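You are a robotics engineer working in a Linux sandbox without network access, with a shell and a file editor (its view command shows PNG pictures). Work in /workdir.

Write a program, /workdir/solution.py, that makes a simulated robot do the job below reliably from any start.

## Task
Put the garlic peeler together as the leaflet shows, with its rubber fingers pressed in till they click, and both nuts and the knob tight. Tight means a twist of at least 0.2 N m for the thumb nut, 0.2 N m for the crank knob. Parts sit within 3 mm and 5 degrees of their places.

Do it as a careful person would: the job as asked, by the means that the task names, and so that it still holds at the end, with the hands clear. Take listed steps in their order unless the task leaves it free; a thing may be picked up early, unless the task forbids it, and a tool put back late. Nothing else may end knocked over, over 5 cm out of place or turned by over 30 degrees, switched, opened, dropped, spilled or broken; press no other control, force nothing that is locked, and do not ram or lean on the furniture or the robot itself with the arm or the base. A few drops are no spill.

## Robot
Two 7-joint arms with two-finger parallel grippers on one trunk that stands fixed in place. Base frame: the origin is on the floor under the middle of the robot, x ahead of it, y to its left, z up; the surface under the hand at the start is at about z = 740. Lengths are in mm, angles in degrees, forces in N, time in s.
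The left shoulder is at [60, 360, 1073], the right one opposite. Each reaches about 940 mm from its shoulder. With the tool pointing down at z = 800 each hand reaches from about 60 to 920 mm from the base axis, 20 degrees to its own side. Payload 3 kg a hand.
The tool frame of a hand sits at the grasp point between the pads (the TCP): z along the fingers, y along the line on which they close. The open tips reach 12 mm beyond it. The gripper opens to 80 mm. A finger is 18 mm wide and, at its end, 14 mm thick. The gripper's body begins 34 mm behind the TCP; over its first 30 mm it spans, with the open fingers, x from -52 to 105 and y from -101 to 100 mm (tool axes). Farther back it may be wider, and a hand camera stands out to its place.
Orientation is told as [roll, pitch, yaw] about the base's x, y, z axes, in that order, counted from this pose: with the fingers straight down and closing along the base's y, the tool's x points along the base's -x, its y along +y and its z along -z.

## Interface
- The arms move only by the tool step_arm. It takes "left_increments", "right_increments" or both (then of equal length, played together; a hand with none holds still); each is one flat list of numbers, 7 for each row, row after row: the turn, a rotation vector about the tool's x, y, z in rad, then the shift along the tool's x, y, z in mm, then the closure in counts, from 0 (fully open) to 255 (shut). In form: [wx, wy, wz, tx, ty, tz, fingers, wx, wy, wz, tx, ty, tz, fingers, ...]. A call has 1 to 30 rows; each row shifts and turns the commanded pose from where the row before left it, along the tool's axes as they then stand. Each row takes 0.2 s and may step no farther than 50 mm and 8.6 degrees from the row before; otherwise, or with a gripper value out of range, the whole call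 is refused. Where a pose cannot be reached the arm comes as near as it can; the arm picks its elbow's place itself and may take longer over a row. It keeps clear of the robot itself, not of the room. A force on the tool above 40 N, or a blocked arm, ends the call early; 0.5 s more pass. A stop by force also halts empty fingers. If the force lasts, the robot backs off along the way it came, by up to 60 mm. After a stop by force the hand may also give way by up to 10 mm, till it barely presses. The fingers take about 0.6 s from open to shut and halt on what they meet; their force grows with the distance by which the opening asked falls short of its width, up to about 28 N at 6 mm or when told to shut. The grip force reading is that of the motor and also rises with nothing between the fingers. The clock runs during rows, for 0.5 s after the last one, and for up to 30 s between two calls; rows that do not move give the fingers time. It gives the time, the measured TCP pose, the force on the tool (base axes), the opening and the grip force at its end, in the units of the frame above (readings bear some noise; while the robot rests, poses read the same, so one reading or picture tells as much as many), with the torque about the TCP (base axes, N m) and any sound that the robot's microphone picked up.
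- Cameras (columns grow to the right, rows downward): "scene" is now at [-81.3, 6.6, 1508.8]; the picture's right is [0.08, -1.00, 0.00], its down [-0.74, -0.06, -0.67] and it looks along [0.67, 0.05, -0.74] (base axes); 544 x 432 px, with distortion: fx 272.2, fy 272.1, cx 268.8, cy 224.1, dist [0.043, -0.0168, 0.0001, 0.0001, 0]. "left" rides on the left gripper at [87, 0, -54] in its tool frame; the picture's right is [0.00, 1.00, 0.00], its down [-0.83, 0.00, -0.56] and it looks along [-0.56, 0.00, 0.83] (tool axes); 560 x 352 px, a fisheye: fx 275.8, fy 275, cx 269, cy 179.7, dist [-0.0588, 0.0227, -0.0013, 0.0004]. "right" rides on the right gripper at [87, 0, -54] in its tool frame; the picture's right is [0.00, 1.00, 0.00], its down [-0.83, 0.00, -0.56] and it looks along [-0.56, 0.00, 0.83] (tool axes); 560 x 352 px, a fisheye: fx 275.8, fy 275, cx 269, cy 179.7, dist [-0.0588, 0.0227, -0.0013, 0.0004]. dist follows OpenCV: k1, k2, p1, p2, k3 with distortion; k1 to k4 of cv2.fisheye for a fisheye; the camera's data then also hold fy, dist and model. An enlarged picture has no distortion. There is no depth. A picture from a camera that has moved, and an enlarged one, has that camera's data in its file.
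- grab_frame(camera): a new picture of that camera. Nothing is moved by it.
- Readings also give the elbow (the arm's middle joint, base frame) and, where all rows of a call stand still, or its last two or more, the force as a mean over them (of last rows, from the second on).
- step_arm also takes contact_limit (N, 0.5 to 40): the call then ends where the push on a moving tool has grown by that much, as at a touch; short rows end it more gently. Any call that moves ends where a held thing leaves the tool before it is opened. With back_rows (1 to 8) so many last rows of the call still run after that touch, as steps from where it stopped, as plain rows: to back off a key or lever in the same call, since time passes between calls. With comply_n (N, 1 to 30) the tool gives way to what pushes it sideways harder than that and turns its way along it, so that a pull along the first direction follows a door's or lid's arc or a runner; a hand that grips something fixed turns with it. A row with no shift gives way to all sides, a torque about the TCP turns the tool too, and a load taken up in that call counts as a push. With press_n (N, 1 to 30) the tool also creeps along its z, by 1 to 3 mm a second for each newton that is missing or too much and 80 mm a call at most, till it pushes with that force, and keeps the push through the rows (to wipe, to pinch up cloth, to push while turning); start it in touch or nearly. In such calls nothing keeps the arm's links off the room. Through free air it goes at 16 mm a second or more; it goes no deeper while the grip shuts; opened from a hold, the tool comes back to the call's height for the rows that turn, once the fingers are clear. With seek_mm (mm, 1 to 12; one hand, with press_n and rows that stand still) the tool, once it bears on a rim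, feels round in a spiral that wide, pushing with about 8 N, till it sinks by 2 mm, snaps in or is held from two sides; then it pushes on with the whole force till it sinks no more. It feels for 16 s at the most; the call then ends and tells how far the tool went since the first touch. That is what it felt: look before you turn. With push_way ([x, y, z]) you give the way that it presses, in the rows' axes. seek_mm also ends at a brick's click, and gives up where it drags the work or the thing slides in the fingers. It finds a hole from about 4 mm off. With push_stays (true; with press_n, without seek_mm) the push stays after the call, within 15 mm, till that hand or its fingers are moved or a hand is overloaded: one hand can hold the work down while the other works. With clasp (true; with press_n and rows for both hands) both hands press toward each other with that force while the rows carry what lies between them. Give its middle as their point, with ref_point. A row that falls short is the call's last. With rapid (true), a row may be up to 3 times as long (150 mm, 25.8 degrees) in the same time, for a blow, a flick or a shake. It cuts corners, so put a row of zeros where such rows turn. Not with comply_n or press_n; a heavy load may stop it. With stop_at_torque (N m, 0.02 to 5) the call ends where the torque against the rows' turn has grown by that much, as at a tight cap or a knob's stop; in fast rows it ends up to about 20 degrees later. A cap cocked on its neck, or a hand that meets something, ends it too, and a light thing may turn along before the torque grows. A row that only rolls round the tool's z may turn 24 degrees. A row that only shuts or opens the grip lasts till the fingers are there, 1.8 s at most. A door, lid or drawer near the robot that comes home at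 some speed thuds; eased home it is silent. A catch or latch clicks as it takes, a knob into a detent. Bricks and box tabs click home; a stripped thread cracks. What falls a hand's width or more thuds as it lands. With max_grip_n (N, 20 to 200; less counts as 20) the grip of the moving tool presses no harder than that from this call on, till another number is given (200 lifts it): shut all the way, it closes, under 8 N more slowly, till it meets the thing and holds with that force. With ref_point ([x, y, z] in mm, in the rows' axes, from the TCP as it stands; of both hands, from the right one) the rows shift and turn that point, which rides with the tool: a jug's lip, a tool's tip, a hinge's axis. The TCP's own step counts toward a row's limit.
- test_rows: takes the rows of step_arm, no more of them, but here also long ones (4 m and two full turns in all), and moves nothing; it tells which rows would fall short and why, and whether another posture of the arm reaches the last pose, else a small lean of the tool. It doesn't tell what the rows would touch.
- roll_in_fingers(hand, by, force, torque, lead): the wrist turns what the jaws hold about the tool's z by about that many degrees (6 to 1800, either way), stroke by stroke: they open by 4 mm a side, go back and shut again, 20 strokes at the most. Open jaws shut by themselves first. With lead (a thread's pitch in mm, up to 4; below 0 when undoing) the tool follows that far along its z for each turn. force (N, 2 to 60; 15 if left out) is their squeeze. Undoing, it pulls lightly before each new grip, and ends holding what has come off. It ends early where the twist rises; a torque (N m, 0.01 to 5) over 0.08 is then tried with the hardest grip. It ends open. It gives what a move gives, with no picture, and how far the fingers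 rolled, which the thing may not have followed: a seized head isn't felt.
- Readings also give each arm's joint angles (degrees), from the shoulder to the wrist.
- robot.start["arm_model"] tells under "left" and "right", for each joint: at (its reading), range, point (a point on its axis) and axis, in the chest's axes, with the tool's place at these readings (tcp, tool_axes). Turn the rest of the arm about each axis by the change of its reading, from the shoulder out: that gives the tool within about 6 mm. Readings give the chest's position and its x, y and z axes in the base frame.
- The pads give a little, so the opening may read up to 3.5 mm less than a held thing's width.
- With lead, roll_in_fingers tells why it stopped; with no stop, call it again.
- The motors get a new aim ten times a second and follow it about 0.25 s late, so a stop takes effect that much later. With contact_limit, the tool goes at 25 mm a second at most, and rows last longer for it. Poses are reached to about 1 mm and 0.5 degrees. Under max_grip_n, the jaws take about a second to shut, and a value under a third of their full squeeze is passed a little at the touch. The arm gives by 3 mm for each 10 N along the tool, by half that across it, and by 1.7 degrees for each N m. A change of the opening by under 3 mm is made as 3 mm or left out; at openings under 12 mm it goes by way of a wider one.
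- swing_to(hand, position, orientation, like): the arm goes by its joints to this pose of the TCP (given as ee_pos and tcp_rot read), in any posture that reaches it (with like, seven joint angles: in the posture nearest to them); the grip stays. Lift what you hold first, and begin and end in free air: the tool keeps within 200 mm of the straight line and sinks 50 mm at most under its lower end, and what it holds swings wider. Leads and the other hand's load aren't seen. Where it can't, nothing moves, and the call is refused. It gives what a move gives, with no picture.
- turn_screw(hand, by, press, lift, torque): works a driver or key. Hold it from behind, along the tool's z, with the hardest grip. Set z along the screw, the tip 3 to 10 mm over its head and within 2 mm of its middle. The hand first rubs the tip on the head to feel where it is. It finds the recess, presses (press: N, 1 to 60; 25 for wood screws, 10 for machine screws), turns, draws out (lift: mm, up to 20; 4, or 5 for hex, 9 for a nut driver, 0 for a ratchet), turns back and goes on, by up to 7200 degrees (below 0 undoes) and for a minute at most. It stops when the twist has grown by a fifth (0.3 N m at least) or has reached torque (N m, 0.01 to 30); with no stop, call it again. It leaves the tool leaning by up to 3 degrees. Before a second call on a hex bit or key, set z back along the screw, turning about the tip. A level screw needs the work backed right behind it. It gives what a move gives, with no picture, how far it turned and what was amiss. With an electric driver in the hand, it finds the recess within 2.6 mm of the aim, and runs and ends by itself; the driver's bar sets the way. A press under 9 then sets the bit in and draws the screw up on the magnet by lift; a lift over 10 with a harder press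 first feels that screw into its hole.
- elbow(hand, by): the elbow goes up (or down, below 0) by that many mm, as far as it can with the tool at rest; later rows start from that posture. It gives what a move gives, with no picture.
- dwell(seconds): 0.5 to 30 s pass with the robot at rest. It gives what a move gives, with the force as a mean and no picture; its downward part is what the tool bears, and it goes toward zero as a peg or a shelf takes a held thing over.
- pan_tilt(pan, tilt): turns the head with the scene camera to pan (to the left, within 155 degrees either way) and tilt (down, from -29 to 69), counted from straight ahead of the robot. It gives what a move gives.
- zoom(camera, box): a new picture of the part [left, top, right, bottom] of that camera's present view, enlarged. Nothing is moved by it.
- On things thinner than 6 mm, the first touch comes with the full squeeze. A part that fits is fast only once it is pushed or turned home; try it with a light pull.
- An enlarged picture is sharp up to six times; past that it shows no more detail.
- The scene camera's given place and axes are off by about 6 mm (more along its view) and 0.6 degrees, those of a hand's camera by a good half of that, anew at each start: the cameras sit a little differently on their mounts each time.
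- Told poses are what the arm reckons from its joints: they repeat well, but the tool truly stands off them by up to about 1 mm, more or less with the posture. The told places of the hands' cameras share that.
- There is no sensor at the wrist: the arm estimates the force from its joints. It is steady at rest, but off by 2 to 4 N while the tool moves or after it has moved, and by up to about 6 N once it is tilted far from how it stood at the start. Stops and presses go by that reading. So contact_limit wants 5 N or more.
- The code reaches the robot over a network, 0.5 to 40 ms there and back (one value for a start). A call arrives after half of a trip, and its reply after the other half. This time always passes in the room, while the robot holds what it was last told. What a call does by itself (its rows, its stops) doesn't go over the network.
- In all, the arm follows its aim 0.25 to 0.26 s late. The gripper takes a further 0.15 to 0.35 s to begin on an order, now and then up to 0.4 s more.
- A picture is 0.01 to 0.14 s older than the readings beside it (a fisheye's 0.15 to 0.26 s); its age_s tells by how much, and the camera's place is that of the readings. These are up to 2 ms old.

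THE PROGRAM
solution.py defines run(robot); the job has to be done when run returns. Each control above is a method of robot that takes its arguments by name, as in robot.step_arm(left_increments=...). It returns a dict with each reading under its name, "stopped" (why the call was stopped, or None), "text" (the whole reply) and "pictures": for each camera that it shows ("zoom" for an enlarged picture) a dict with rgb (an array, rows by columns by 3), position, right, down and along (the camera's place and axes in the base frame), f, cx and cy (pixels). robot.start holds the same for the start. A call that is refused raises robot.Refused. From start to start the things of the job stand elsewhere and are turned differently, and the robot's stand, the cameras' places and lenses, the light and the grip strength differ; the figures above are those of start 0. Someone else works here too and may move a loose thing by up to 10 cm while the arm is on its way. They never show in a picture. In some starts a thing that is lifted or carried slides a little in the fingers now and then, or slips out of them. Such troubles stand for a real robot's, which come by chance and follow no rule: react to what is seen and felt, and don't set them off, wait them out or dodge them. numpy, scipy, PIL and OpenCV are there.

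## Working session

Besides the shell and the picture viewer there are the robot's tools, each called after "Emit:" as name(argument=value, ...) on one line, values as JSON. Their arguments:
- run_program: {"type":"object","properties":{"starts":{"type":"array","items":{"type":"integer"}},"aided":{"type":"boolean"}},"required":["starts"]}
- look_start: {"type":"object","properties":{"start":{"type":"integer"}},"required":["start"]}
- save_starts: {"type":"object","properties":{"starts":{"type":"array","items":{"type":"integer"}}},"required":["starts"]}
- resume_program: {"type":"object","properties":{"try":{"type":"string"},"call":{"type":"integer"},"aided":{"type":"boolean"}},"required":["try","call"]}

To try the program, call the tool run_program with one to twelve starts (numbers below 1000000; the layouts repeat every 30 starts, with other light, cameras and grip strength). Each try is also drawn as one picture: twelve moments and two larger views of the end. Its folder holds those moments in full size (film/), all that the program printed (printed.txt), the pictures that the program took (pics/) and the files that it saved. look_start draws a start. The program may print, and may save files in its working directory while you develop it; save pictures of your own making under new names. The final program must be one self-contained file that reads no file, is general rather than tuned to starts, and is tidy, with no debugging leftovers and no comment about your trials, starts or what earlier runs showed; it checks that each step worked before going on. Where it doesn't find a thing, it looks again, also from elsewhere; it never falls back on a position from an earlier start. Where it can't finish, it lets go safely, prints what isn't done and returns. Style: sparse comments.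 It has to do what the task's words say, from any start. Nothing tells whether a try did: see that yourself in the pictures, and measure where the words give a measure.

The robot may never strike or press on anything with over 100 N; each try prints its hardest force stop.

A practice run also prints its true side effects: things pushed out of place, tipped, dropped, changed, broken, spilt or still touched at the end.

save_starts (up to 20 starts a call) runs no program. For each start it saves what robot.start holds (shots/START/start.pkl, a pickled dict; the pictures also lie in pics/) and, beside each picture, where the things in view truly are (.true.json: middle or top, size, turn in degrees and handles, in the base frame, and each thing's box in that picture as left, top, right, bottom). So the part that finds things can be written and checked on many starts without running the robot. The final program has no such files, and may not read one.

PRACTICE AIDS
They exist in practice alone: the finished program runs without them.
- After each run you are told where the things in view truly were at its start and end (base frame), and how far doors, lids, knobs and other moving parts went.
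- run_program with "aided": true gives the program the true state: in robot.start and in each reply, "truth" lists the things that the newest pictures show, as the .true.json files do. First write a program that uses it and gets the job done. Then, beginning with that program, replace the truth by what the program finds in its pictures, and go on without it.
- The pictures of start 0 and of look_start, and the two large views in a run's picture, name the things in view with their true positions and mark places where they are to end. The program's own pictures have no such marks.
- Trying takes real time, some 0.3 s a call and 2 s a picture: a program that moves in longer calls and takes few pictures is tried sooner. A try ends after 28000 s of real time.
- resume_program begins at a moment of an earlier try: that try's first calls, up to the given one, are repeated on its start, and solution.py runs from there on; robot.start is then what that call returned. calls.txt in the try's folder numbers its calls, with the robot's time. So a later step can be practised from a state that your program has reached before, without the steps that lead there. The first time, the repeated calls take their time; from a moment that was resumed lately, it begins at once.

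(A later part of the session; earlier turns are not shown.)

```bash
cd /workdir; cat src/c_survey.py src/e_plan.py
```

```text
# ---------------------------------------------------------------- finding things on the table

TABLE_TOP = (3.0, 3.0, 0.3, 0.01, 0.01, 10.0)
# colours, the height at which they show, and the patch they make: half length, half width, radius, bore
PATCHES = {
    'base': (('red',), 8, 115, 70, 0, 0),
    'bar': (('red',), 17, 113, 23, 0, 0),
    'block': (('wood',), 12, 90, 45, 0, 0),
    'rotor': (('white',), 8, 0, 0, 62, 0),
    'pan': (('grey',), 22, 0, 0, 77, 0),
    'drum': (('blue',), 70, 0, 0, 70, 63),
    'finger': (('orange',), 7, 12, 0, 7.5, 0),
    'knob': (('yellow',), 10, 0, 0, 15, 0),
    'bush': (('brass', 'yellow'), 11, 0, 0, 15, 0),
    'nut': (('black',), 8, 0, 0, 14, 0),
    'crank': (('wood',), 30, 0, 0, 12, 0),
    'shaft': (('grey', 'white'), 7, 33, 0, 7, 0),
}


def tones(image):
    """Logarithmic brightness, redness and blueness."""
    r, g, b = np.moveaxis(np.log(image + 4), -1, 0)
    return np.stack([g, r - g, b - g], -1)


def table_tone(views):
    seen = np.vstack([tones(view.image[::6, ::6]).reshape(-1, 3) for view in views])
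    green = -seen[:, 1] - seen[:, 2]
    green[(seen[:, 1] > 0) | (seen[:, 2] > 0.06)] = -1
    return np.median(seen[green >= min(0.2, np.percentile(green, 90))], 0)


def colour_masks(image, table):
    light, red, blue = np.moveaxis(tones(image) - table, -1, 0)
    plain = (red > 0.11) & (red < 0.33) & (blue > -0.08) & (blue < 0.3)
    golden = (red > 0.15) & (red < 0.56) & (blue < -0.55)
    return {
        'table': (np.abs(red) < 0.1) & (np.abs(blue) < 0.1) & (light > -0.55),
        'white': plain & (light > 0.12),
        'grey': plain & (light <= 0.12) & (light > -0.72),
        'black': (light <= -0.72) & (red > 0.05) & (red < 0.33) & (blue > -0.05),
        'red': (red > 0.8) & (blue > -0.2),
        'orange': (red > 0.63) & (blue < -0.3),
        'wood': (red > 0.36) & (red <= 0.63) & (blue < -0.14) & (blue > -0.45),
        'yellow': golden & (light > -0.15),
        'brass': golden & (light <= 0.05),
        'blue': (red < -0.2) & (blue > 0.35),
    }


class Chart:
    """The colours of several views, laid out on the table as seen from above."""
    STEP, FAR, LEFT, SIZE = 2.0, 1060.0, 800.0, (800, 470)

    def __init__(self, views):
        self.views = views
        tone = table_tone(views)
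        self.masks = [colour_masks(view.image, tone) for view in views]
        for view, masks in zip(views, self.masks):
            for cover in view.blind:
                self.blank(masks, cover[0], masks, 12)
        self.places = self.points(np.stack(np.meshgrid(*map(np.arange, self.SIZE)), -1), 0)
        self.unlikely = 0.0
        bare = (self.level(['table'], 0) > 0.5).astype(np.uint8)
        wide = cv2.findNonZero(cv2.morphologyEx(bare, cv2.MORPH_OPEN, np.ones((21, 21))))
        self.table = np.zeros(self.SIZE[::-1], np.uint8)
        if wide is not None:
            cv2.fillConvexPoly(self.table, cv2.convexHull(wide), 1)

    @staticmethod
    def blank(masks, hull, colours, margin):
        area = np.zeros(masks['table'].shape, np.uint8)
        corners = hull.round().clip(-3000, 3000).astype(np.int32)
        cv2.fillConvexPoly(area, corners, 1)
        cv2.polylines(area, [corners], True, 1, int(2 * margin + 1))
        for colour in colours:
            masks[colour] &= area == 0

    def points(self, cells, height):
        cells = np.asarray(cells, float)
        return np.stack(np.broadcast_arrays(self.FAR - self.STEP * cells[..., 1],
                                            self.LEFT - self.STEP * cells[..., 0], TABLE + height), -1)

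    def on_table(self, points):
        cells = ((self.FAR, self.LEFT) - points[:, :2]) / self.STEP
        return self.table[tuple(cells.clip(0, np.subtract(self.table.shape, 1)).astype(int).T)].all()

    def level(self, colours, height):
        origin, across, down = self.points([(0, 0), (1, 0), (0, 1)], height)
        out = np.zeros(self.SIZE[::-1], np.float32)
        for view, masks in zip(self.views, self.masks):
            K = np.array([[view.f, 0, view.centre[0]], [0, view.f, view.centre[1]], [0, 0, 1]])
            H = K @ view.pose[:3, :3].T @ np.column_stack([across - origin, down - origin, origin - view.pose[:3, 3]])
            mask = cv2.blur(np.any([masks[c] for c in colours], 0).astype(np.float32), (3, 3))
            out = np.maximum(out, cv2.warpPerspective(mask, H, self.SIZE, flags=cv2.WARP_INVERSE_MAP | 1))
        return out

    def erase(self, thing, spare=()):
        margin = 14 if thing.kind == 'leaflet' else 3
        for view, masks in zip(self.views, self.masks):
            for solid in thing.solids if thing.kind in ('base', 'leaflet', 'rails') else [thing.cloud]:
                hull, _, near, _ = view.cover(apply(thing.pose, solid))
                if near > 20 and view.shows(hull):
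                    self.blank(masks, hull, set(masks) - set(spare), margin * view.scale(thing.place))

    def leaflet(self):
        """The leaflet stands on the long near edge of the biggest white patch at the back."""
        white = cv2.morphologyEx(self.level(['white', 'grey'], 1), cv2.MORPH_OPEN, np.ones((2, 2)))
        white = cv2.morphologyEx(white * cv2.dilate(self.level(['white'], 1), np.ones((9, 9))), cv2.MORPH_CLOSE,
                                 np.ones((5, 5)))
        white = cv2.morphologyEx(white, cv2.MORPH_OPEN, np.ones((13, 13)))
        patches = cv2.findContours((white > 0.5).astype(np.uint8), cv2.RETR_EXTERNAL, cv2.CHAIN_APPROX_SIMPLE)[0]
        for patch in sorted(patches, key=cv2.contourArea, reverse=True):
            corners = self.points(cv2.approxPolyDP(cv2.convexHull(patch), 4, True)[:, 0], 0)
            edges = [(a, b) for a, b in sides(corners) if abs(b[1] - a[1]) > 200]
            if edges and corners[:, 0].min() > 500:
                a, b = min(edges, key=lambda edge: edge[0][0] + edge[1][0])
                return Thing('leaflet', flat(*(a + b) / 2, wrap(bearing(b - a) + 90, 180)) @ turn('y', 28))
        return None

    def peak(self, kind, doubts):
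        """Where the colours fill the kind's patch best, and how well; places already searched in vain count less."""
        colours, height, hx, hy, r, bore = PATCHES[kind]
        mask = self.level(colours, height)
        doubt = self.unlikely + sum(0.2 * (norm((self.places - point)[..., :2], axis=-1) < 25) for point in doubts)
        half = int((np.hypot(hx, hy) + r + 12) / self.STEP)
        x, y = -self.STEP * np.mgrid[-half:half + 1, -half:half + 1]
        best = (0.0, np.zeros(3), 0.0)
        for yaw in np.arange(0, 180 if hx else 1, 6):
            c, s = np.cos(np.radians(yaw)), np.sin(np.radians(yaw))
            d = corner_distance(np.abs(c * x + s * y) - hx, np.abs(c * y - s * x) - hy) - r
            d = np.maximum(d, bore - np.hypot(x, y)) if bore else d
            patch, band = d <= 0, (d > 3) & (d < 10)
            kernel = patch / patch.sum() - (1.4 if kind == 'shaft' else 0.7) * band / band.sum()
            score = cv2.filter2D(mask, -1, kernel, borderType=0)
            _, top, _, cell = cv2.minMaxLoc((score - doubt) * cv2.erode(self.table, np.ones((7, 7))))
            best = max(best, (top, self.points(cell, 0), yaw), key=lambda b: b[0])
        return best

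    def clearest(self, point):
        def off_centre(view):
            size = np.array(view.rgb.shape[1::-1])
            uv = view.project(point[None])
            return np.abs(uv / size - 0.5).max() + 1 - view.unhidden(point[None], uv)[0]
        return min(self.views, key=off_centre)

    def find(self, kind, things, doubts):
        """The best likeness of this kind that is not yet accounted for."""
        fill, (x, y, _), yaw = self.peak(kind, doubts)
        if fill < (0.2 if kind == 'finger' else 0.4):
            return None
        shape, fits = SHAPES[kind], []
        sweep = {60: 30, 360: 180}.get(shape.period, 7) if PATCHES[kind][2] == 0 else 7
        on_rails = kind == 'bar' and all(norm(t.place[:2] - (x, y)) < 20 for t in things if t.kind == 'rails')
        if kind == 'bar' and not on_rails:
            x, y = (x, y) + 0.015 * np.subtract((x, y), self.views[0].pose[:2, 3])
        for a in (0, 180) if kind in ('finger', 'shaft', 'block') else (0,):
            T = resting(kind, x, y, yaw + a) @ shift(-HANDLE * (kind == 'crank'), 0, 12 * on_rails)
            view = self.clearest(np.array([x, y, TABLE + 10]))
            fits.append(locate(view, shape, T, 9, sweep, TABLE_TOP, shift(x, y, TABLE)))
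        thing = Thing(kind, best_of(fits)[0])
        self.account(thing)
        return thing

    def account(self, thing):
        """Takes a known thing out of the search, but for small parts that may lie on it."""
        if thing.kind == 'leaflet':
            self.unlikely = 0.3 * (apply(inv(thing.pose), self.places)[..., 0] > 0)
        small = ['orange', 'yellow', 'brass'] + ['black'] * (thing.kind in ('base', 'rotor', 'drum', 'bar', 'block'))
        for part in [thing] + belongings(thing):
            self.erase(part, small if thing.radius > 50 else [])


def belongings(thing):
    """What stands with a thing as it is laid out."""
    if thing.kind == 'block':
        return [Thing('shaft', thing.pose @ flat(SHAFT_HOLE, 0, 5.3))]
    if thing.kind == 'bar' and not thing.fitted:
        return [Thing('rails', thing.pose @ shift(z=-12))]
    return []


# ---------------------------------------------------------------- choosing grips

Grip = namedtuple('Grip', 'tool width cost')
Plan = namedtuple('Plan', 'arm grip pose goal cost')
PLAY = 10.0
AWAY = shift()


def pinches(x, z, width, yaws=(0,), pitches=(0, 15, -12, 30), frame=np.eye(4), cost=0.0):
    rise = {p: 12 * np.cos(np.radians(p)) + 9 * np.sin(np.radians(abs(p))) - 12 for p in pitches}
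    return [Grip(frame @ shift(x, 0, z + rise[p]) @ facing(yaw, p), width, cost + abs(p) / 25)
            for yaw in yaws for p in pitches]


def finger_pinches():
    """Across a lying finger or by its ends, also askew."""
    grips = []
    for skew in (0, 15, -15, 30, -30):
        width = 15 / np.cos(np.radians(skew)) + 18 * np.tan(np.radians(abs(skew)))
        for x in {0: (0, 7, -7, 13), 15: (0, 4, -4), 30: (0,)}[abs(skew)]:
            grips += pinches(x, 6.1, width, (skew, skew + 180), (0, 15, -12, 30, 42), LYING,
                             abs(skew) / 12 + abs(x) / 20)
    for skew in (0, 9, -9, 18, -18, 27, -27):
        for aside in (0, 3, -3) if abs(skew) < 20 else (0,):
            grips += pinches(aside, 6.1, 40, (0, 180), (0, 15, -12, 30), LYING @ turn('z', 90 + skew),
                             0.3 + abs(skew) / 10 + abs(aside) / 5)
    return grips


GRIPS = {
    'pan': [Grip(shift(0, 75.6 * s, 20.5) @ facing(0, 0, -17 * s), 1.5, 0) for s in (1, -1)],
    'rotor': pinches(0, 26, 28, range(0, 60, 10)),
    'finger': pinches(-9, 6.1, 14, pitches=(0,), frame=LYING),
    'shaft': pinches(0, 59, 14, (0, 15, 30, 45), (0, 15, -12)),
    'drum': [Grip(shift(0, 67.1 * s, 71.5) @ facing(0, 44), 4.7, 0) for s in (1, -1)],
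    'bar': [grip for x in (0, 20, -20, 40, -40) for grip in pinches(x, 13, 38, cost=abs(x) / 50)],
    'nut': pinches(0, 15.5, 27, pitches=(0,)),
    'bush': pinches(0, 24, 28),
    'crank': pinches(3, 13.7, 25.2, pitches=(0, -12)),
    'knob': pinches(0, 15.5, 27, pitches=(0,)),
}
# further grips that serve only to bring a part to a better place
SHIFTING_GRIPS = {
    'finger': finger_pinches(),
    'bar': [grip for x in (0, 70, 100) for grip in pinches(x, 13, 38, (0, 180), (0, 15, -12, 30, 42), cost=x / 60)],
    'nut': pinches(0, 14, 28, (0, 15, 30, 45), (0, 15, -12, 30, 42), cost=0.2),
    'bush': pinches(0, 20, 28, pitches=(42,)),
    'crank': pinches(20, 13.7, 24, (0,), (0, -12)) + pinches(3, 13.7, 25.2, (0, 180), (15, 30))
             + pinches(HANDLE, 40, 22, range(0, 360, 30), cost=1.5),
    'knob': pinches(0, 15, 28, (0, 15, 30, 45), (0, 15, -12, 30, 42), cost=0.2),
}
# lying parts that are passed to the other hand, and its grip from their top
FROM_THE_TOP = {kind: Grip(shift(z=z) @ turn('x', 180), 14, 0) for kind, z in (('finger', 35), ('shaft', 62))}
SYMMETRY = {'pan': 15, 'rotor': 60, 'finger': 15, 'shaft': 60, 'drum': 15, 'bar': 180, 'nut': 60,
            'bush': 15, 'crank': 360, 'knob': 60}


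def tumbled_pinches(thing, pitches, yaws=(0,)):
    """Across a toppled part, with the hand's back toward the part's top."""
    _, point, width = TUMBLES[thing.kind]
    x, y, z = apply(thing.pose, point)
    heading = bearing(thing.pose[:, 2 if lean(thing.pose) < 165 else 0])
    frame = flat(x, y, max(z, thing.bounds[0, 2] + 14.5, TABLE + 13.5), heading)
    return pinches(0, 0, width, yaws, pitches, inv(thing.pose) @ frame)


def any_grip(thing):
    if toppled(thing):
        return tumbled_pinches(thing, (0, 15, -12, 30), (0, 180))
    return GRIPS[thing.kind] + SHIFTING_GRIPS.get(thing.kind, [])


def turned(T, step):
    return [T @ turn('z', a) for a in range(0, 360, step)]


def alike(thing, T):
    """The poses in which the thing looks and stands as it does in T."""
    return turned(T, SYMMETRY[thing.kind]) if abs(T[2, 2]) > 0.96 or lean(T) < 45 else [T]


def suppose(poses, question, *arguments):
    """The answer to a question if things had other poses."""
    actual = {thing: thing.pose for thing in poses}
    for thing, pose in poses.items():
        thing.pose = pose
    answer = question(*arguments)
    for thing, pose in actual.items():
        thing.pose = pose
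    return answer


def effort(arm, tool, opening, thing, rise):
    """The cost of coming straight down to a pose, to take the thing or with the thing in hand."""
    gap = 30.0
    for z in (0, 12, 28, 50, 80, 120):
        gap = min(gap, arm.cell.clearance(shift(z=z) @ tool, opening, [thing]))
        if gap < 1:
            return np.inf
    return max(arm.strain(tool), arm.strain(shift(z=rise) @ tool)) + 3 / gap


def easiest(arm, poses, grip, thing, rise=100, bound=np.inf):
    best = (bound, None)
    for strain, T in sorted(((arm.strain(T @ grip.tool), T) for T in poses), key=lambda pair: pair[0]):
        if strain + 0.1 >= best[0]:
            break
        best = min(best, (effort(arm, T @ grip.tool, grip.width + PLAY, thing, rise), T), key=lambda pair: pair[0])
    return best


def choose(arms, thing, goals, grips, rise=100):
    """The best arm and grip for bringing a thing to one of the goals, or just for lifting it."""
    best = Plan(None, None, None, None, np.inf)
    poses = alike(thing, thing.pose)
    for grip in sorted(grips, key=lambda grip: grip.cost):
        for arm in arms:
            bound = best.cost - grip.cost - 0.1
            if bound < 0.15:
                return best
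            pick, pose = easiest(arm, poses, grip, thing, bound=bound)
            if pose is None:
                continue
            place, goal = easiest(arm, goals, grip, thing, rise, bound + 0.1 - pick) if goals else (0.1, pose)
            if goal is not None:
                best = Plan(arm, grip, pose, goal, pick + place + grip.cost)
    return best if best.arm else None


def viewpoint(arm, tool, subject, shape, T):
    """A clear pose, turned like the tool if that can be, from which the camera sees the shape well and steeply."""
    centre, points = apply(T, shape.centre), apply(T, shape.points[::3])
    least = max(135, 2.3 * shape.radius)
    best = (np.inf, None)
    for yaw, extra, slant, aside in product((0, 45, -45, 90, -90, 180), (0, 35, 75, 130), (0, 12, 24),
                                            (0, 20, -20, 32, -32)):
        cost = extra / 250 + slant / 80 + abs(aside) / 120 + np.sqrt(abs(yaw) / 30)
        if cost >= best[0]:
            continue
        distance = least + extra
        angle = min(np.degrees(np.arctan(shape.radius / distance)) + 6 + slant, 45)
        ray = (turn('x', aside) @ turn('y', -angle))[:3, 2]
        U = turn('z', yaw) @ tool
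        U = shift(*(centre - apply(U, arm.eye[:3, 3] + distance * ray))) @ U
        if arm.room(U) > 12:
            cost += arm.strain(U) / 3
            if cost < best[0]:
                view = arm.preview(U, subject)
                cost += 2 * (1 - view.unhidden(points, view.project(points)).mean())
                best = min(best, (cost, U), key=lambda pair: pair[0])
    if best[1] is None:
        raise Trouble(f'there is no place from which to look at the {subject.kind}')
    return best[1]
```

```bash
cd /workdir; cat src/b_vision.py; cat dev/hook.py; cat /tmp/d1.py; cat dev/sv.py
```

```text
# ---------------------------------------------------------------- seeing

def hull_depth(hull, uv):
    """How far pixels lie inside a convex outline."""
    d = np.roll(hull, -1, 0) - hull
    d = d / np.maximum(norm(d, axis=1), 1e-9)[:, None]
    gap = uv[:, None] - hull
    return (d[:, 0] * gap[..., 1] - d[:, 1] * gap[..., 0]).min(1)


def camera_pose(picture):
    T = shift(*picture['position'])
    T[:3, :3] = np.column_stack([picture[k] for k in ('right', 'down', 'along')])
    return T


class Camera:
    def __init__(self, name):
        self.name = name
        self.mount = np.eye(4)


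class View:
    """One undistorted picture. `blind` solids hide all they cover, `screens` what lies behind and below."""

    def __init__(self, picture, camera, blind=(), screens=()):
        self.rgb = np.asarray(picture['rgb'])
        self.camera = camera
        self.told = camera_pose(picture)
        self.f = picture['f']
        self.centre = np.array([picture['cx'], picture['cy']])
        self.image = cv2.GaussianBlur(self.rgb.astype(np.float32), (0, 0), 1.0)
        self.blind = [self.cover(solid) for solid in blind]
        self.screens = [self.cover(solid) for solid in screens]
        self.screens = [cover for cover in self.screens if self.shows(cover[0])]

    @property
    def pose(self):
        return self.told @ self.camera.mount

    def project(self, points, pose=None):
        v = apply(inv(self.pose if pose is None else pose), points)
        return self.f * v[..., :2] / np.maximum(v[..., 2:], 1.0) + self.centre

    def scale(self, point):
        return self.f / max(apply(inv(self.pose), point)[2], 20.0)

    def inside(self, uv, margin=2):
        h, w = self.rgb.shape[:2]
        return ((uv >= margin) & (uv <= (w - 1 - margin, h - 1 - margin))).all(-1)

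    def hull(self, points):
        uv = self.project(points)
        k = cv2.convexHull(uv.astype(np.float32), returnPoints=False)[:, 0]
        return points[k], uv[k]

    def shows(self, hull):
        return (hull.max(0) > 0).all() and (hull.min(0) < self.rgb.shape[1::-1]).all()

    def cover(self, solid):
        depth = apply(inv(self.pose), solid)[:, 2]
        if depth.max() < 20:
            return np.full((3, 2), -99.0), 0.0, 0.0, 0.0
        return self.hull(solid)[1], -0.8 * self.scale(solid.mean(0)), depth.min(), solid[:, 2].max()

    def unhidden(self, points, uv):
        keep = self.inside(uv, 4)
        depth = apply(inv(self.pose), points)[:, 2]
        for hull, margin, _, _ in self.blind:
            keep &= hull_depth(hull, uv) < margin
        for hull, margin, near, top in self.screens:
            behind = keep & (depth > near) & (points[:, 2] < top - 2)
            keep[behind] = hull_depth(hull, uv[behind]) < margin
        return keep

    def outline(self, shape, T, count):
        """Points along the edges that should show, with their pixels and normals."""
        hulls = [self.hull(apply(T, s)) for s in shape.solids]
        lines = np.concatenate([apply(T, shape.edges)] + [sides(h) for h, _ in hulls])
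        ends = self.project(lines)
        way = ends[:, 1] - ends[:, 0]
        length = norm(way, axis=1) + 1e-9
        total = np.cumsum(length)
        at = np.linspace(0, total[-1], 6 * count, endpoint=False)
        k = np.searchsorted(total, at, side='right')
        part = ((at - total[k] + length[k]) / length[k])[:, None]
        points = lines[k, 0] + part * (lines[k, 1] - lines[k, 0])
        uv = self.project(points)
        keep = self.unhidden(points, uv)
        test = keep & (k < len(shape.edges))
        keep[test] = ~shape.hides(apply(inv(T), points[test]), apply(inv(T), self.pose[:3, 3]))
        for _, hull in hulls:
            test = keep & (k >= len(shape.edges))
            keep[test] = hull_depth(hull, uv[test]) < 0.05
        keep = np.flatnonzero(keep)
        keep = keep[::max(1, len(keep) // count)]
        normal = way[k, ::-1] * (1, -1) / length[k, None]
        return points[keep], uv[keep], normal[keep]

    def edge_offsets(self, uv, normal, reach):
        """Distance to the best edge along each normal, and whether there is one."""
        s = np.arange(-reach - 1.5, reach + 1.6, 0.5)
        profile = 0.0
        for side in (-2, 0, 2):
            q = (uv + side * normal[:, ::-1] * (1, -1))[:, None] + s[:, None] * normal[:, None]
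            profile = profile + cv2.remap(self.image, q.astype(np.float32), None, cv2.INTER_CUBIC,
                                          borderMode=cv2.BORDER_REPLICATE) / 3
        g = norm(profile[:, 4:] - profile[:, :-4], axis=2)
        s = s[3:-3]
        peak = (g[:, 1:-1] >= g[:, :-2]) & (g[:, 1:-1] >= g[:, 2:])
        k = np.argmax(peak * np.sqrt(g[:, 1:-1]) * np.exp(-0.5 * (s / reach) ** 2), 1)
        i = np.arange(len(k))
        a, b, c = g[i, k], g[i, k + 1], g[i, k + 2]
        fine = np.clip(0.25 * (a - c) / np.minimum(a - 2 * b + c, -1e-6), -0.5, 0.5)
        return s[k] + fine, peak[i, k] & (b > 2.0 + 0.02 * profile.mean((1, 2)))

    def edge_field(self, blur):
        """Edge direction as a doubled angle, weighted by how clear the edge is."""
        image = np.log(cv2.GaussianBlur(self.image, (0, 0), max(0.5, blur / 2)) + 20)
        gx, gy = cv2.Sobel(image, -1, 1, 0), cv2.Sobel(image, -1, 0, 1)
        xx, yy, xy = (cv2.GaussianBlur((u * v).sum(2), (0, 0), max(0.5, blur * 0.7))
                      for u, v in ((gx, gx), (gy, gy), (gx, gy)))
        power = xx + yy + 8 * np.median(xx + yy)
        return np.pad(np.dstack([(xx - yy) / power, 2 * xy / power]), ((1, 1), (1, 1), (0, 0)))


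def nudge(frame, x):
    return frame @ shift(*x[:3]) @ spin(x[3:]) @ inv(frame)


def search(view, shape, T, frame, span, sweep):
    """Best match within +-span along the frame's x and y and +-sweep about its z."""
    scale = view.scale(apply(T, shape.centre))
    step = max(0.6, shape.radius / 55, span / 22, 1.2 / scale)
    field = view.edge_field(step * scale * 0.6)
    grid = step * np.arange(-np.ceil(span / step), np.ceil(span / step) + 1)
    grid = np.stack(np.meshgrid(grid, grid), -1).reshape(-1, 2)
    arm = norm(apply(inv(frame) @ T, shape.points)[:, :2], axis=1).max()
    best = (-np.inf, T)
    for a in np.linspace(-sweep, sweep, 2 * int(np.radians(sweep) * arm / (1.6 * step)) + 1):
        a = a if sweep * arm > 92 * step else 0.0
        U = nudge(frame, [0, 0, 0, 0, 0, a]) @ T
        points, uv, n = view.outline(shape, U, 110)
        if len(uv) < 20:
            continue
        J = np.stack([view.project(points + frame[:3, i]) - uv for i in (0, 1)])
        q = (uv + np.tensordot(grid, J, 1) + 1.5).astype(int)
        e = field[q[..., 1].clip(0, len(field) - 1), q[..., 0].clip(0, field.shape[1] - 1)]
        score = (e[..., 0] * (n[:, 0] ** 2 - n[:, 1] ** 2) + 2 * e[..., 1] * n[:, 0] * n[:, 1]).mean(1)
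        k = np.argmax(score)
        if score[k] > best[0]:
            best = (score[k], nudge(frame, [*grid[k], 0, 0, 0, 0]) @ U)
    return best[1], step


def refine(views, shape, T, frame, slack, reach):
    """Fits the pose to the edges; slack is the freedom along and about the frame's axes."""
    x = np.zeros(6)
    prior = np.diag(1 / np.square(slack))
    share = 0.0
    for fraction in (1, 1, 0.6, 0.35, 0.2, 0, 0):
        rows, gaps, shown = [], [], 0
        U = nudge(frame, x) @ T
        for view in views:
            points, uv, n = view.outline(shape, U, 260)
            if len(uv) < 20:
                continue
            scale = view.scale(points.mean(0))
            within = max(2.0, 0.25 * scale, fraction * reach * scale)
            gap, ok = view.edge_offsets(uv, n, within)
            J = [((view.project(apply(nudge(frame, d), points)) - uv) * n).sum(1) / 0.01
                 for d in 0.01 * np.eye(6)]
            rows.append(np.transpose(J)[ok] / (0.3 * within))
            gaps.append(gap[ok] / (0.3 * within))
            shown += len(uv)
        if not shown:
            return T, 0.0
        J, gap, dx = np.vstack(rows), np.concatenate(gaps), np.zeros(6)
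        for _ in range(6):
            weighted = J.T / (1 + np.square(gap - J @ dx)) * 0.1
            dx = np.linalg.solve(weighted @ J + prior, weighted @ gap - prior @ x)
        x += dx
        share = np.sum(np.abs(gap - J @ dx) < 1.6) / shown
    return nudge(frame, x) @ T, share


def locate(view, shape, T, span, sweep, slack, frame=None):
    """Pose near T and the share of the thing's edges that were found there."""
    frame = shift(*apply(T, shape.centre)) if frame is None else frame
    U, step = search(view, shape, T, frame, span, sweep)
    return refine([view], shape, U, frame, slack, 2 * step)


def best_of(fits, enough=1.0):
    """The fit with the largest share; one that is good enough ends the search."""
    best = (None, -np.inf)
    for fit in fits:
        best = fit if fit[1] > best[1] else best
        if best[1] >= enough:
            break
    return best


def calibrate(camera, sightings, known=None):
    """Finds the mount's error from poses seen: of one resting thing, or of things with known poses."""
    seen = [(view, shape.points[::4], view.project(apply(T, shape.points[::4])),
             view.scale(T[:3, 3])) for view, shape, T in sightings]
    first = sightings[0][2]
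    spread = (4, 4, 6, 0.5, 0.5, 0.5, 30, 30, 0.4, 10)

    def pose(x):
        return flat(first[0, 3] + x[6], first[1, 3] + x[7], TABLE + x[8], bearing(first[:, 0]) + x[9])

    def misfit(x):
        mount = shift(*x[:3]) @ spin(x[3:6])
        gaps = [((view.project(apply(T, points), view.told @ mount) - uv) / scale).ravel() * 8 / np.sqrt(len(uv))
                for (view, points, uv, scale), T in zip(seen, known or [pose(x)] * len(seen))]
        return np.concatenate(gaps + [x / spread])

    found = least_squares(misfit, np.zeros(10))
    camera.mount = shift(*found.x[:3]) @ spin(found.x[3:6])
    return norm(found.fun[:-10]) / np.sqrt(len(seen)) / 8, pose(found.x)


# ======== DEV HOOKS
import os, pickle, json, time, traceback
from scipy.spatial.transform import Rotation
np.set_printoptions(suppress=True, linewidth=160, precision=2)
class _D: n=0; k=0; t0=time.time(); job=None; truth=None; keys=0; known={}; sv=0
def _desc(T): return '%s yaw %.1f lean %.1f'%(T[:3,3].round(1),bearing(T[:,2] if 60<lean(T)<120 else T[:,0]),lean(T))
def _name(shape): return next((k for k,s in SHAPES.items() if s is shape),'?')
def _truth(tr):
    for t in (tr if isinstance(tr,list) else tr.get('things',[])):
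        p=np.array(t.get('centre') or t.get('top') or (0,0,0),float); n=t.get('name'); old=_D.known.setdefault(n,[])
        held=[a.load for a in _D.job.arms if a.load] if _D.job else []
        if not any(norm(p-q)<3 for q in old) and not any(norm(h.place-p)<70 for h in held):
            if _D.n>12: print('  TRUTH',{k:v for k,v in t.items() if k not in('box','handles','size')})
            old.append(p)
class _Robot:
    def __init__(s,r): s.r=r; s.start=r.start; s.Refused=r.Refused; _D.truth=r.start.get('truth')
    def __getattr__(s,name):
        def f(**a):
            out=getattr(s.r,name)(**a); _D.n+=1
            if out.get('truth'): _truth(out['truth'])
            if name=='roll_in_fingers' and not _D.keys: _D.keys=1; print('  keys',[k for k in out if 'left' not in k and 'right' not in k])
            if name in('zoom','grab_frame'): return out
            h=a.get('hand') or ('left' if 'left_increments' in a else 'right')
            extra=[l for l in out['text'].split('\n') if not l.startswith(('t:','left','right','chest','head pan','stops so far'))]
            opts={k:v for k,v in a.items() if 'increments' not in k}
            if VERBOSE or extra or out['stopped'] or (opts and name!='pan_tilt'):
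                if 'stop_at_torque' in a: extra.append('M%s'%out[h+'_moment'])
                e=(np.array(out[h+'_ee_pos'])-_D.job.arms[h=='right'].aim[:3,3]).round(1).tolist() if _D.job else ''
                print(('  #%d t%.0f %s %s %s p%s e%s F%s w%.1f %s %s'%(_D.n,out['t'],name.replace('step_arm',''),h[0],opts or '',out[h+'_ee_pos'],e,np.round(out[h+'_force']).astype(int).tolist(),out[h+'_grip_width'],np.round(out[h+'_joint angles']).astype(int).tolist() if VERBOSE and len(a.get(h+'_increments',''))>70 and not opts or name in('elbow','swing_to','roll_in_fingers') else '',' | '.join(extra))).replace(', ',' '))
            return out
        return f
def _save(view,shape,T,T0,label):
    im=np.clip(view.rgb*1.3,0,255).astype(np.uint8)
    for u in view.outline(shape,T,200)[1]: cv2.circle(im,(int(u[0]*8),int(u[1]*8)),8,(0,255,255),-1,cv2.LINE_AA,3)
    cv2.putText(im,label,(4,16),0,.55,(255,255,255),2); cv2.putText(im,label,(4,16),0,.55,(0,0,0),1)
    os.makedirs('o',exist_ok=True); cv2.imwrite('o/%03d.jpg'%_D.k,im[...,::-1])
_locate=locate
def locate(view,shape,T,span,sweep,slack,frame=None):
    U,share=_locate(view,shape,T,span,sweep,slack,frame)
    if view.camera.name!='scene':
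        _D.k+=1; F=shift(*apply(T,shape.centre)) if frame is None else frame
        d=inv(F)@U@inv(T)@F; who=traceback.extract_stack()[-2].name.strip('<>')
        if who=='genexpr': who='spot'
        _save(view,shape,U,T,'%d %s %s %s %.2f'%(_D.k,view.camera.name,who,_name(shape),share))
        st=dict(view.__dict__); st.pop('image'); st['camera']=(view.camera.name,view.camera.mount); st['rgb']=cv2.imencode('.png',view.rgb)[1]
        pickle.dump((st,_name(shape),T,span,sweep,slack,frame,U),open('o/%03d.pkl'%_D.k,'wb'))
        print('  [%d] %s %s %s share %.2f d%s r%s -> %s'%(_D.k,view.camera.name[0],who,_name(shape),share,d[:3,3].round(1),Rotation.from_matrix(d[:3,:3]).as_rotvec(degrees=True).round(1),_desc(U)))
    return U,share
_refine=refine
def refine(views,shape,T,frame,slack,reach):
    U,share=_refine(views,shape,T,frame,slack,reach)
    if len(views)>1: print('      both %.2f d%s -> %s'%(share,(inv(frame)@U@inv(T)@frame)[:3,3].round(1),_desc(U)))
    return U,share
_calibrate=calibrate
def calibrate(camera,sightings,known=None):
    r=_calibrate(camera,sightings,known); m=camera.mount
    print('  calib',camera.name,'misfit %.2f'%r[0],m[:3,3],Rotation.from_matrix(m[:3,:3]).as_rotvec(degrees=True),_desc(r[1])); return r
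def _dump(job,step):
    th=job.things
    st=dict(step=step,call=_D.n,things=[(t.kind,t.pose.tolist(),t.fitted,[th.index(r) for r in t.riders if r in th]) for t in th],seen=[t.seen for t in th],scene=job.scene.mount.tolist(),
        arms=[(a.camera.mount.tolist(),a.eye.tolist(),a.counts,a.parked,a.home.tolist()) for a in job.arms],table=cv2.convexHull(cv2.findNonZero(job.top.table)).tolist(),
        start={k:job.robot.start[k] for k in('arm_model','chest position')},lens=[{k:np.array(v).tolist() for k,v in a.lens.items() if k!='rgb'} for a in job.arms])
    json.dump(st,open('state%02d.json'%step,'w'))
def _load(robot,st):
    robot.start=dict(robot.start); robot.start.update(st['start'])
    robot.start['pictures']={s:dict(l,rgb=np.zeros((352,560,3),np.uint8)) for s,l in zip(('left','right'),st['lens'])}; robot.start['pictures']['scene']=dict(position=[-81,7,1509])
    job=Assembly(robot); _D.n=st['call']
    job.things=[Thing(k,np.array(p)) for k,p,f,r in st['things']]
    for t,(k,p,f,r) in zip(job.things,st['things']): t.fitted=f; t.riders=[job.things[i] for i in r]
    for t,v in zip(job.things,st.get('seen',[])): t.seen=v
    job.scene.mount=np.array(st['scene'])
    for a,(m,e,c,p,h) in zip(job.arms,st['arms']): a.camera.mount=np.array(m); a.eyes=[np.array(e)]*20; a.counts=c; a.parked=p; a.home=np.array(h)
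    job.top=Chart.__new__(Chart); job.top.table=np.zeros(Chart.SIZE[::-1],np.uint8); cv2.fillConvexPoly(job.top.table,np.array(st['table'],np.int32),1)
    return job
import builtins
_log=open('log.txt','w')
def print(*a,**k):
    builtins.print(*a,file=_log,flush=True)
    if not str(a[0]).startswith(('  ','things','==')): builtins.print(*a)
def _wrap(cls,name,say):
    f=getattr(cls,name)
    def g(self,*a,**k):
        r=f(self,*a,**k); m=say(self,r,*a)
        if m: print('  >',m)
        return r
    setattr(cls,name,g)
def _left(arm,goal): return 'left %s tilt %.1f F%s'%(((arm.pose@arm.hold)[:3,3]-goal[:3,3]).round(1),lean(arm.pose@arm.hold@inv(goal)),arm.read('force'))
_wrap(Workbench,'lower',lambda s,r,arm,goal,c:'lower '+_left(arm,goal))
_wrap(Assembly,'press_home',lambda s,r,arm:'pressed snap %s z %.1f F%s'%(s.snapped,arm.load.place[2]-TABLE-SEATS[arm.load.kind].height,arm.read('force')))
_wrap(Assembly,'tighten',lambda s,r,*a:'tighten %s'%r)
_wrap(Workbench,'grasp',lambda s,r,arm,th,grip,rise:'grasp %s %s w%.1f/%.1f cost %.1f gap %.1f'%(th.kind,th.origin[:3,3].round(),arm.width,grip.width,grip.cost,s.clearance(th.origin@grip.tool,grip.width+PLAY,[th])))
_wrap(Workbench,'put_down',lambda s,r,arm,goal:'put down at %s'%goal[:3,3].round())
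_wrap(Workbench,'look_around',lambda s,r:'things %s missing %s'%([(t.kind,t.place.round().astype(int).tolist()[:2]) for t in s.things if not t.fitted],s.missing()))
_sv=Workbench.scene_views
def _scene_views(self):
    vs=_sv(self); _D.sv+=1
    pickle.dump(dict(views=[dict(rgb=cv2.imencode('.png',v.rgb)[1],told=v.told,f=v.f,centre=v.centre) for v in vs],mount=self.scene.mount,things=[(t.kind,t.pose,t.fitted) for t in self.things]),open('survey%02d.pkl'%_D.sv,'wb'))
    return vs
Workbench.scene_views=_scene_views
def _traced(f):
    def g(*a):
        try: return f(*a)
        except Exception as e:
            print('  !!',repr(e),' < '.join('%s:%d'%(x.name,x.lineno) for x in traceback.extract_tb(e.__traceback__)[:0:-1])); raise
    return g
def run(robot):
    robot=_Robot(robot)
    try:
        if STATE: job=_D.job=_load(robot,STATE)
        else:
            job=_D.job=Assembly(robot); job.persist(_traced(job.get_bearings))
        for i in range(STATE['step'] if STATE else 0,LAST):
            _dump(job,i); _D.step=i; print('== step',i,STEPS[i],'call',_D.n,'t %.0f'%job.reading['t'],'real %.0f'%(time.time()-_D.t0))
            if i in globals().get('SURVEYS',()): job.scene_views()
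            job.persist(_traced(job.fit),STEPS[i])
        _dump(job,LAST); job.free_hands(); print('all done, real %.0f'%(time.time()-_D.t0))
    except Exception:
        print('step',getattr(_D,'step',-1),traceback.format_exc()[-500:])

_travel=Arm.travel
def _trav(self,goal):
    try: _travel(self,goal)
    except Trouble as e:
        print('  travel failed: goal',self.coordinates(goal).round(),'at',self.coordinates(self.pose).round(),'joints',self.read('joint angles'),'strain %.2f'%self.strain(goal)); raise
Arm.travel=_trav
exec(open('/workdir/dev/sv.py').read())
vs,things=survey('038_start101',4)
W=bench(vs,things,['drum'])
print([t.kind for t in W.things],W.top.peak('drum',[]))
p=np.array([448,-104,791.]); v=W.top.clearest(p); M=crop(v,p,130,450)
m=v.image; masks=colour_masks(v.image,table_tone(vs))
ims=[cv2.warpAffine(v.rgb,M,(450,450)),cv2.warpAffine(np.dstack([masks['blue']]*3).astype(np.uint8)*255,M,(450,450))]
L=W.top.level(['blue'],70); c=((1060-448)//2,(800+104)//2)
ims.append(cv2.resize((np.dstack([L[c[0]-75:c[0]+75,c[1]-75:c[1]+75]]*3)*255).astype(np.uint8),(450,450)))
mont('/workdir/v/a.png',ims,3)
import sys; _a=sys.argv; sys.argv=['x']; __name__='m'; exec(open('/workdir/dev/ex.py').read()); sys.argv=_a
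def survey(run,k):
    d=pickle.load(open('/workdir/runs/%s/survey%02d.pkl'%(run,k),'rb')); cam=Camera('scene'); cam.mount=d['mount']; vs=[]
    for x in d['views']:
        r,dn,al,p=x['told'][:3].T
        vs.append(View(dict(rgb=cv2.imdecode(x['rgb'],1),position=p,right=r,down=dn,along=al,f=x['f'],cx=x['centre'][0],cy=x['centre'][1]),cam))
    return vs,d['things']
def bench(vs,things=(),strayed=()):
    W=Workbench.__new__(Workbench); W.head=np.array([-81,7,1509.]); W.things=[]; W.strayed=set(strayed); W.doubts=defaultdict(list)
    for k,p,f in things:
        if f: t=Thing(k,p); t.fitted=True; W.things.append(t)
    W.take_stock(vs); return W
def crop(v,p,r=70,n=300):
    c=v.project(np.array([p]))[0]; h=v.scale(np.array(p))*r; s=n/2/h
    return np.array([[s,0,n/2-s*c[0]],[0,s,n/2-s*c[1]]])
```

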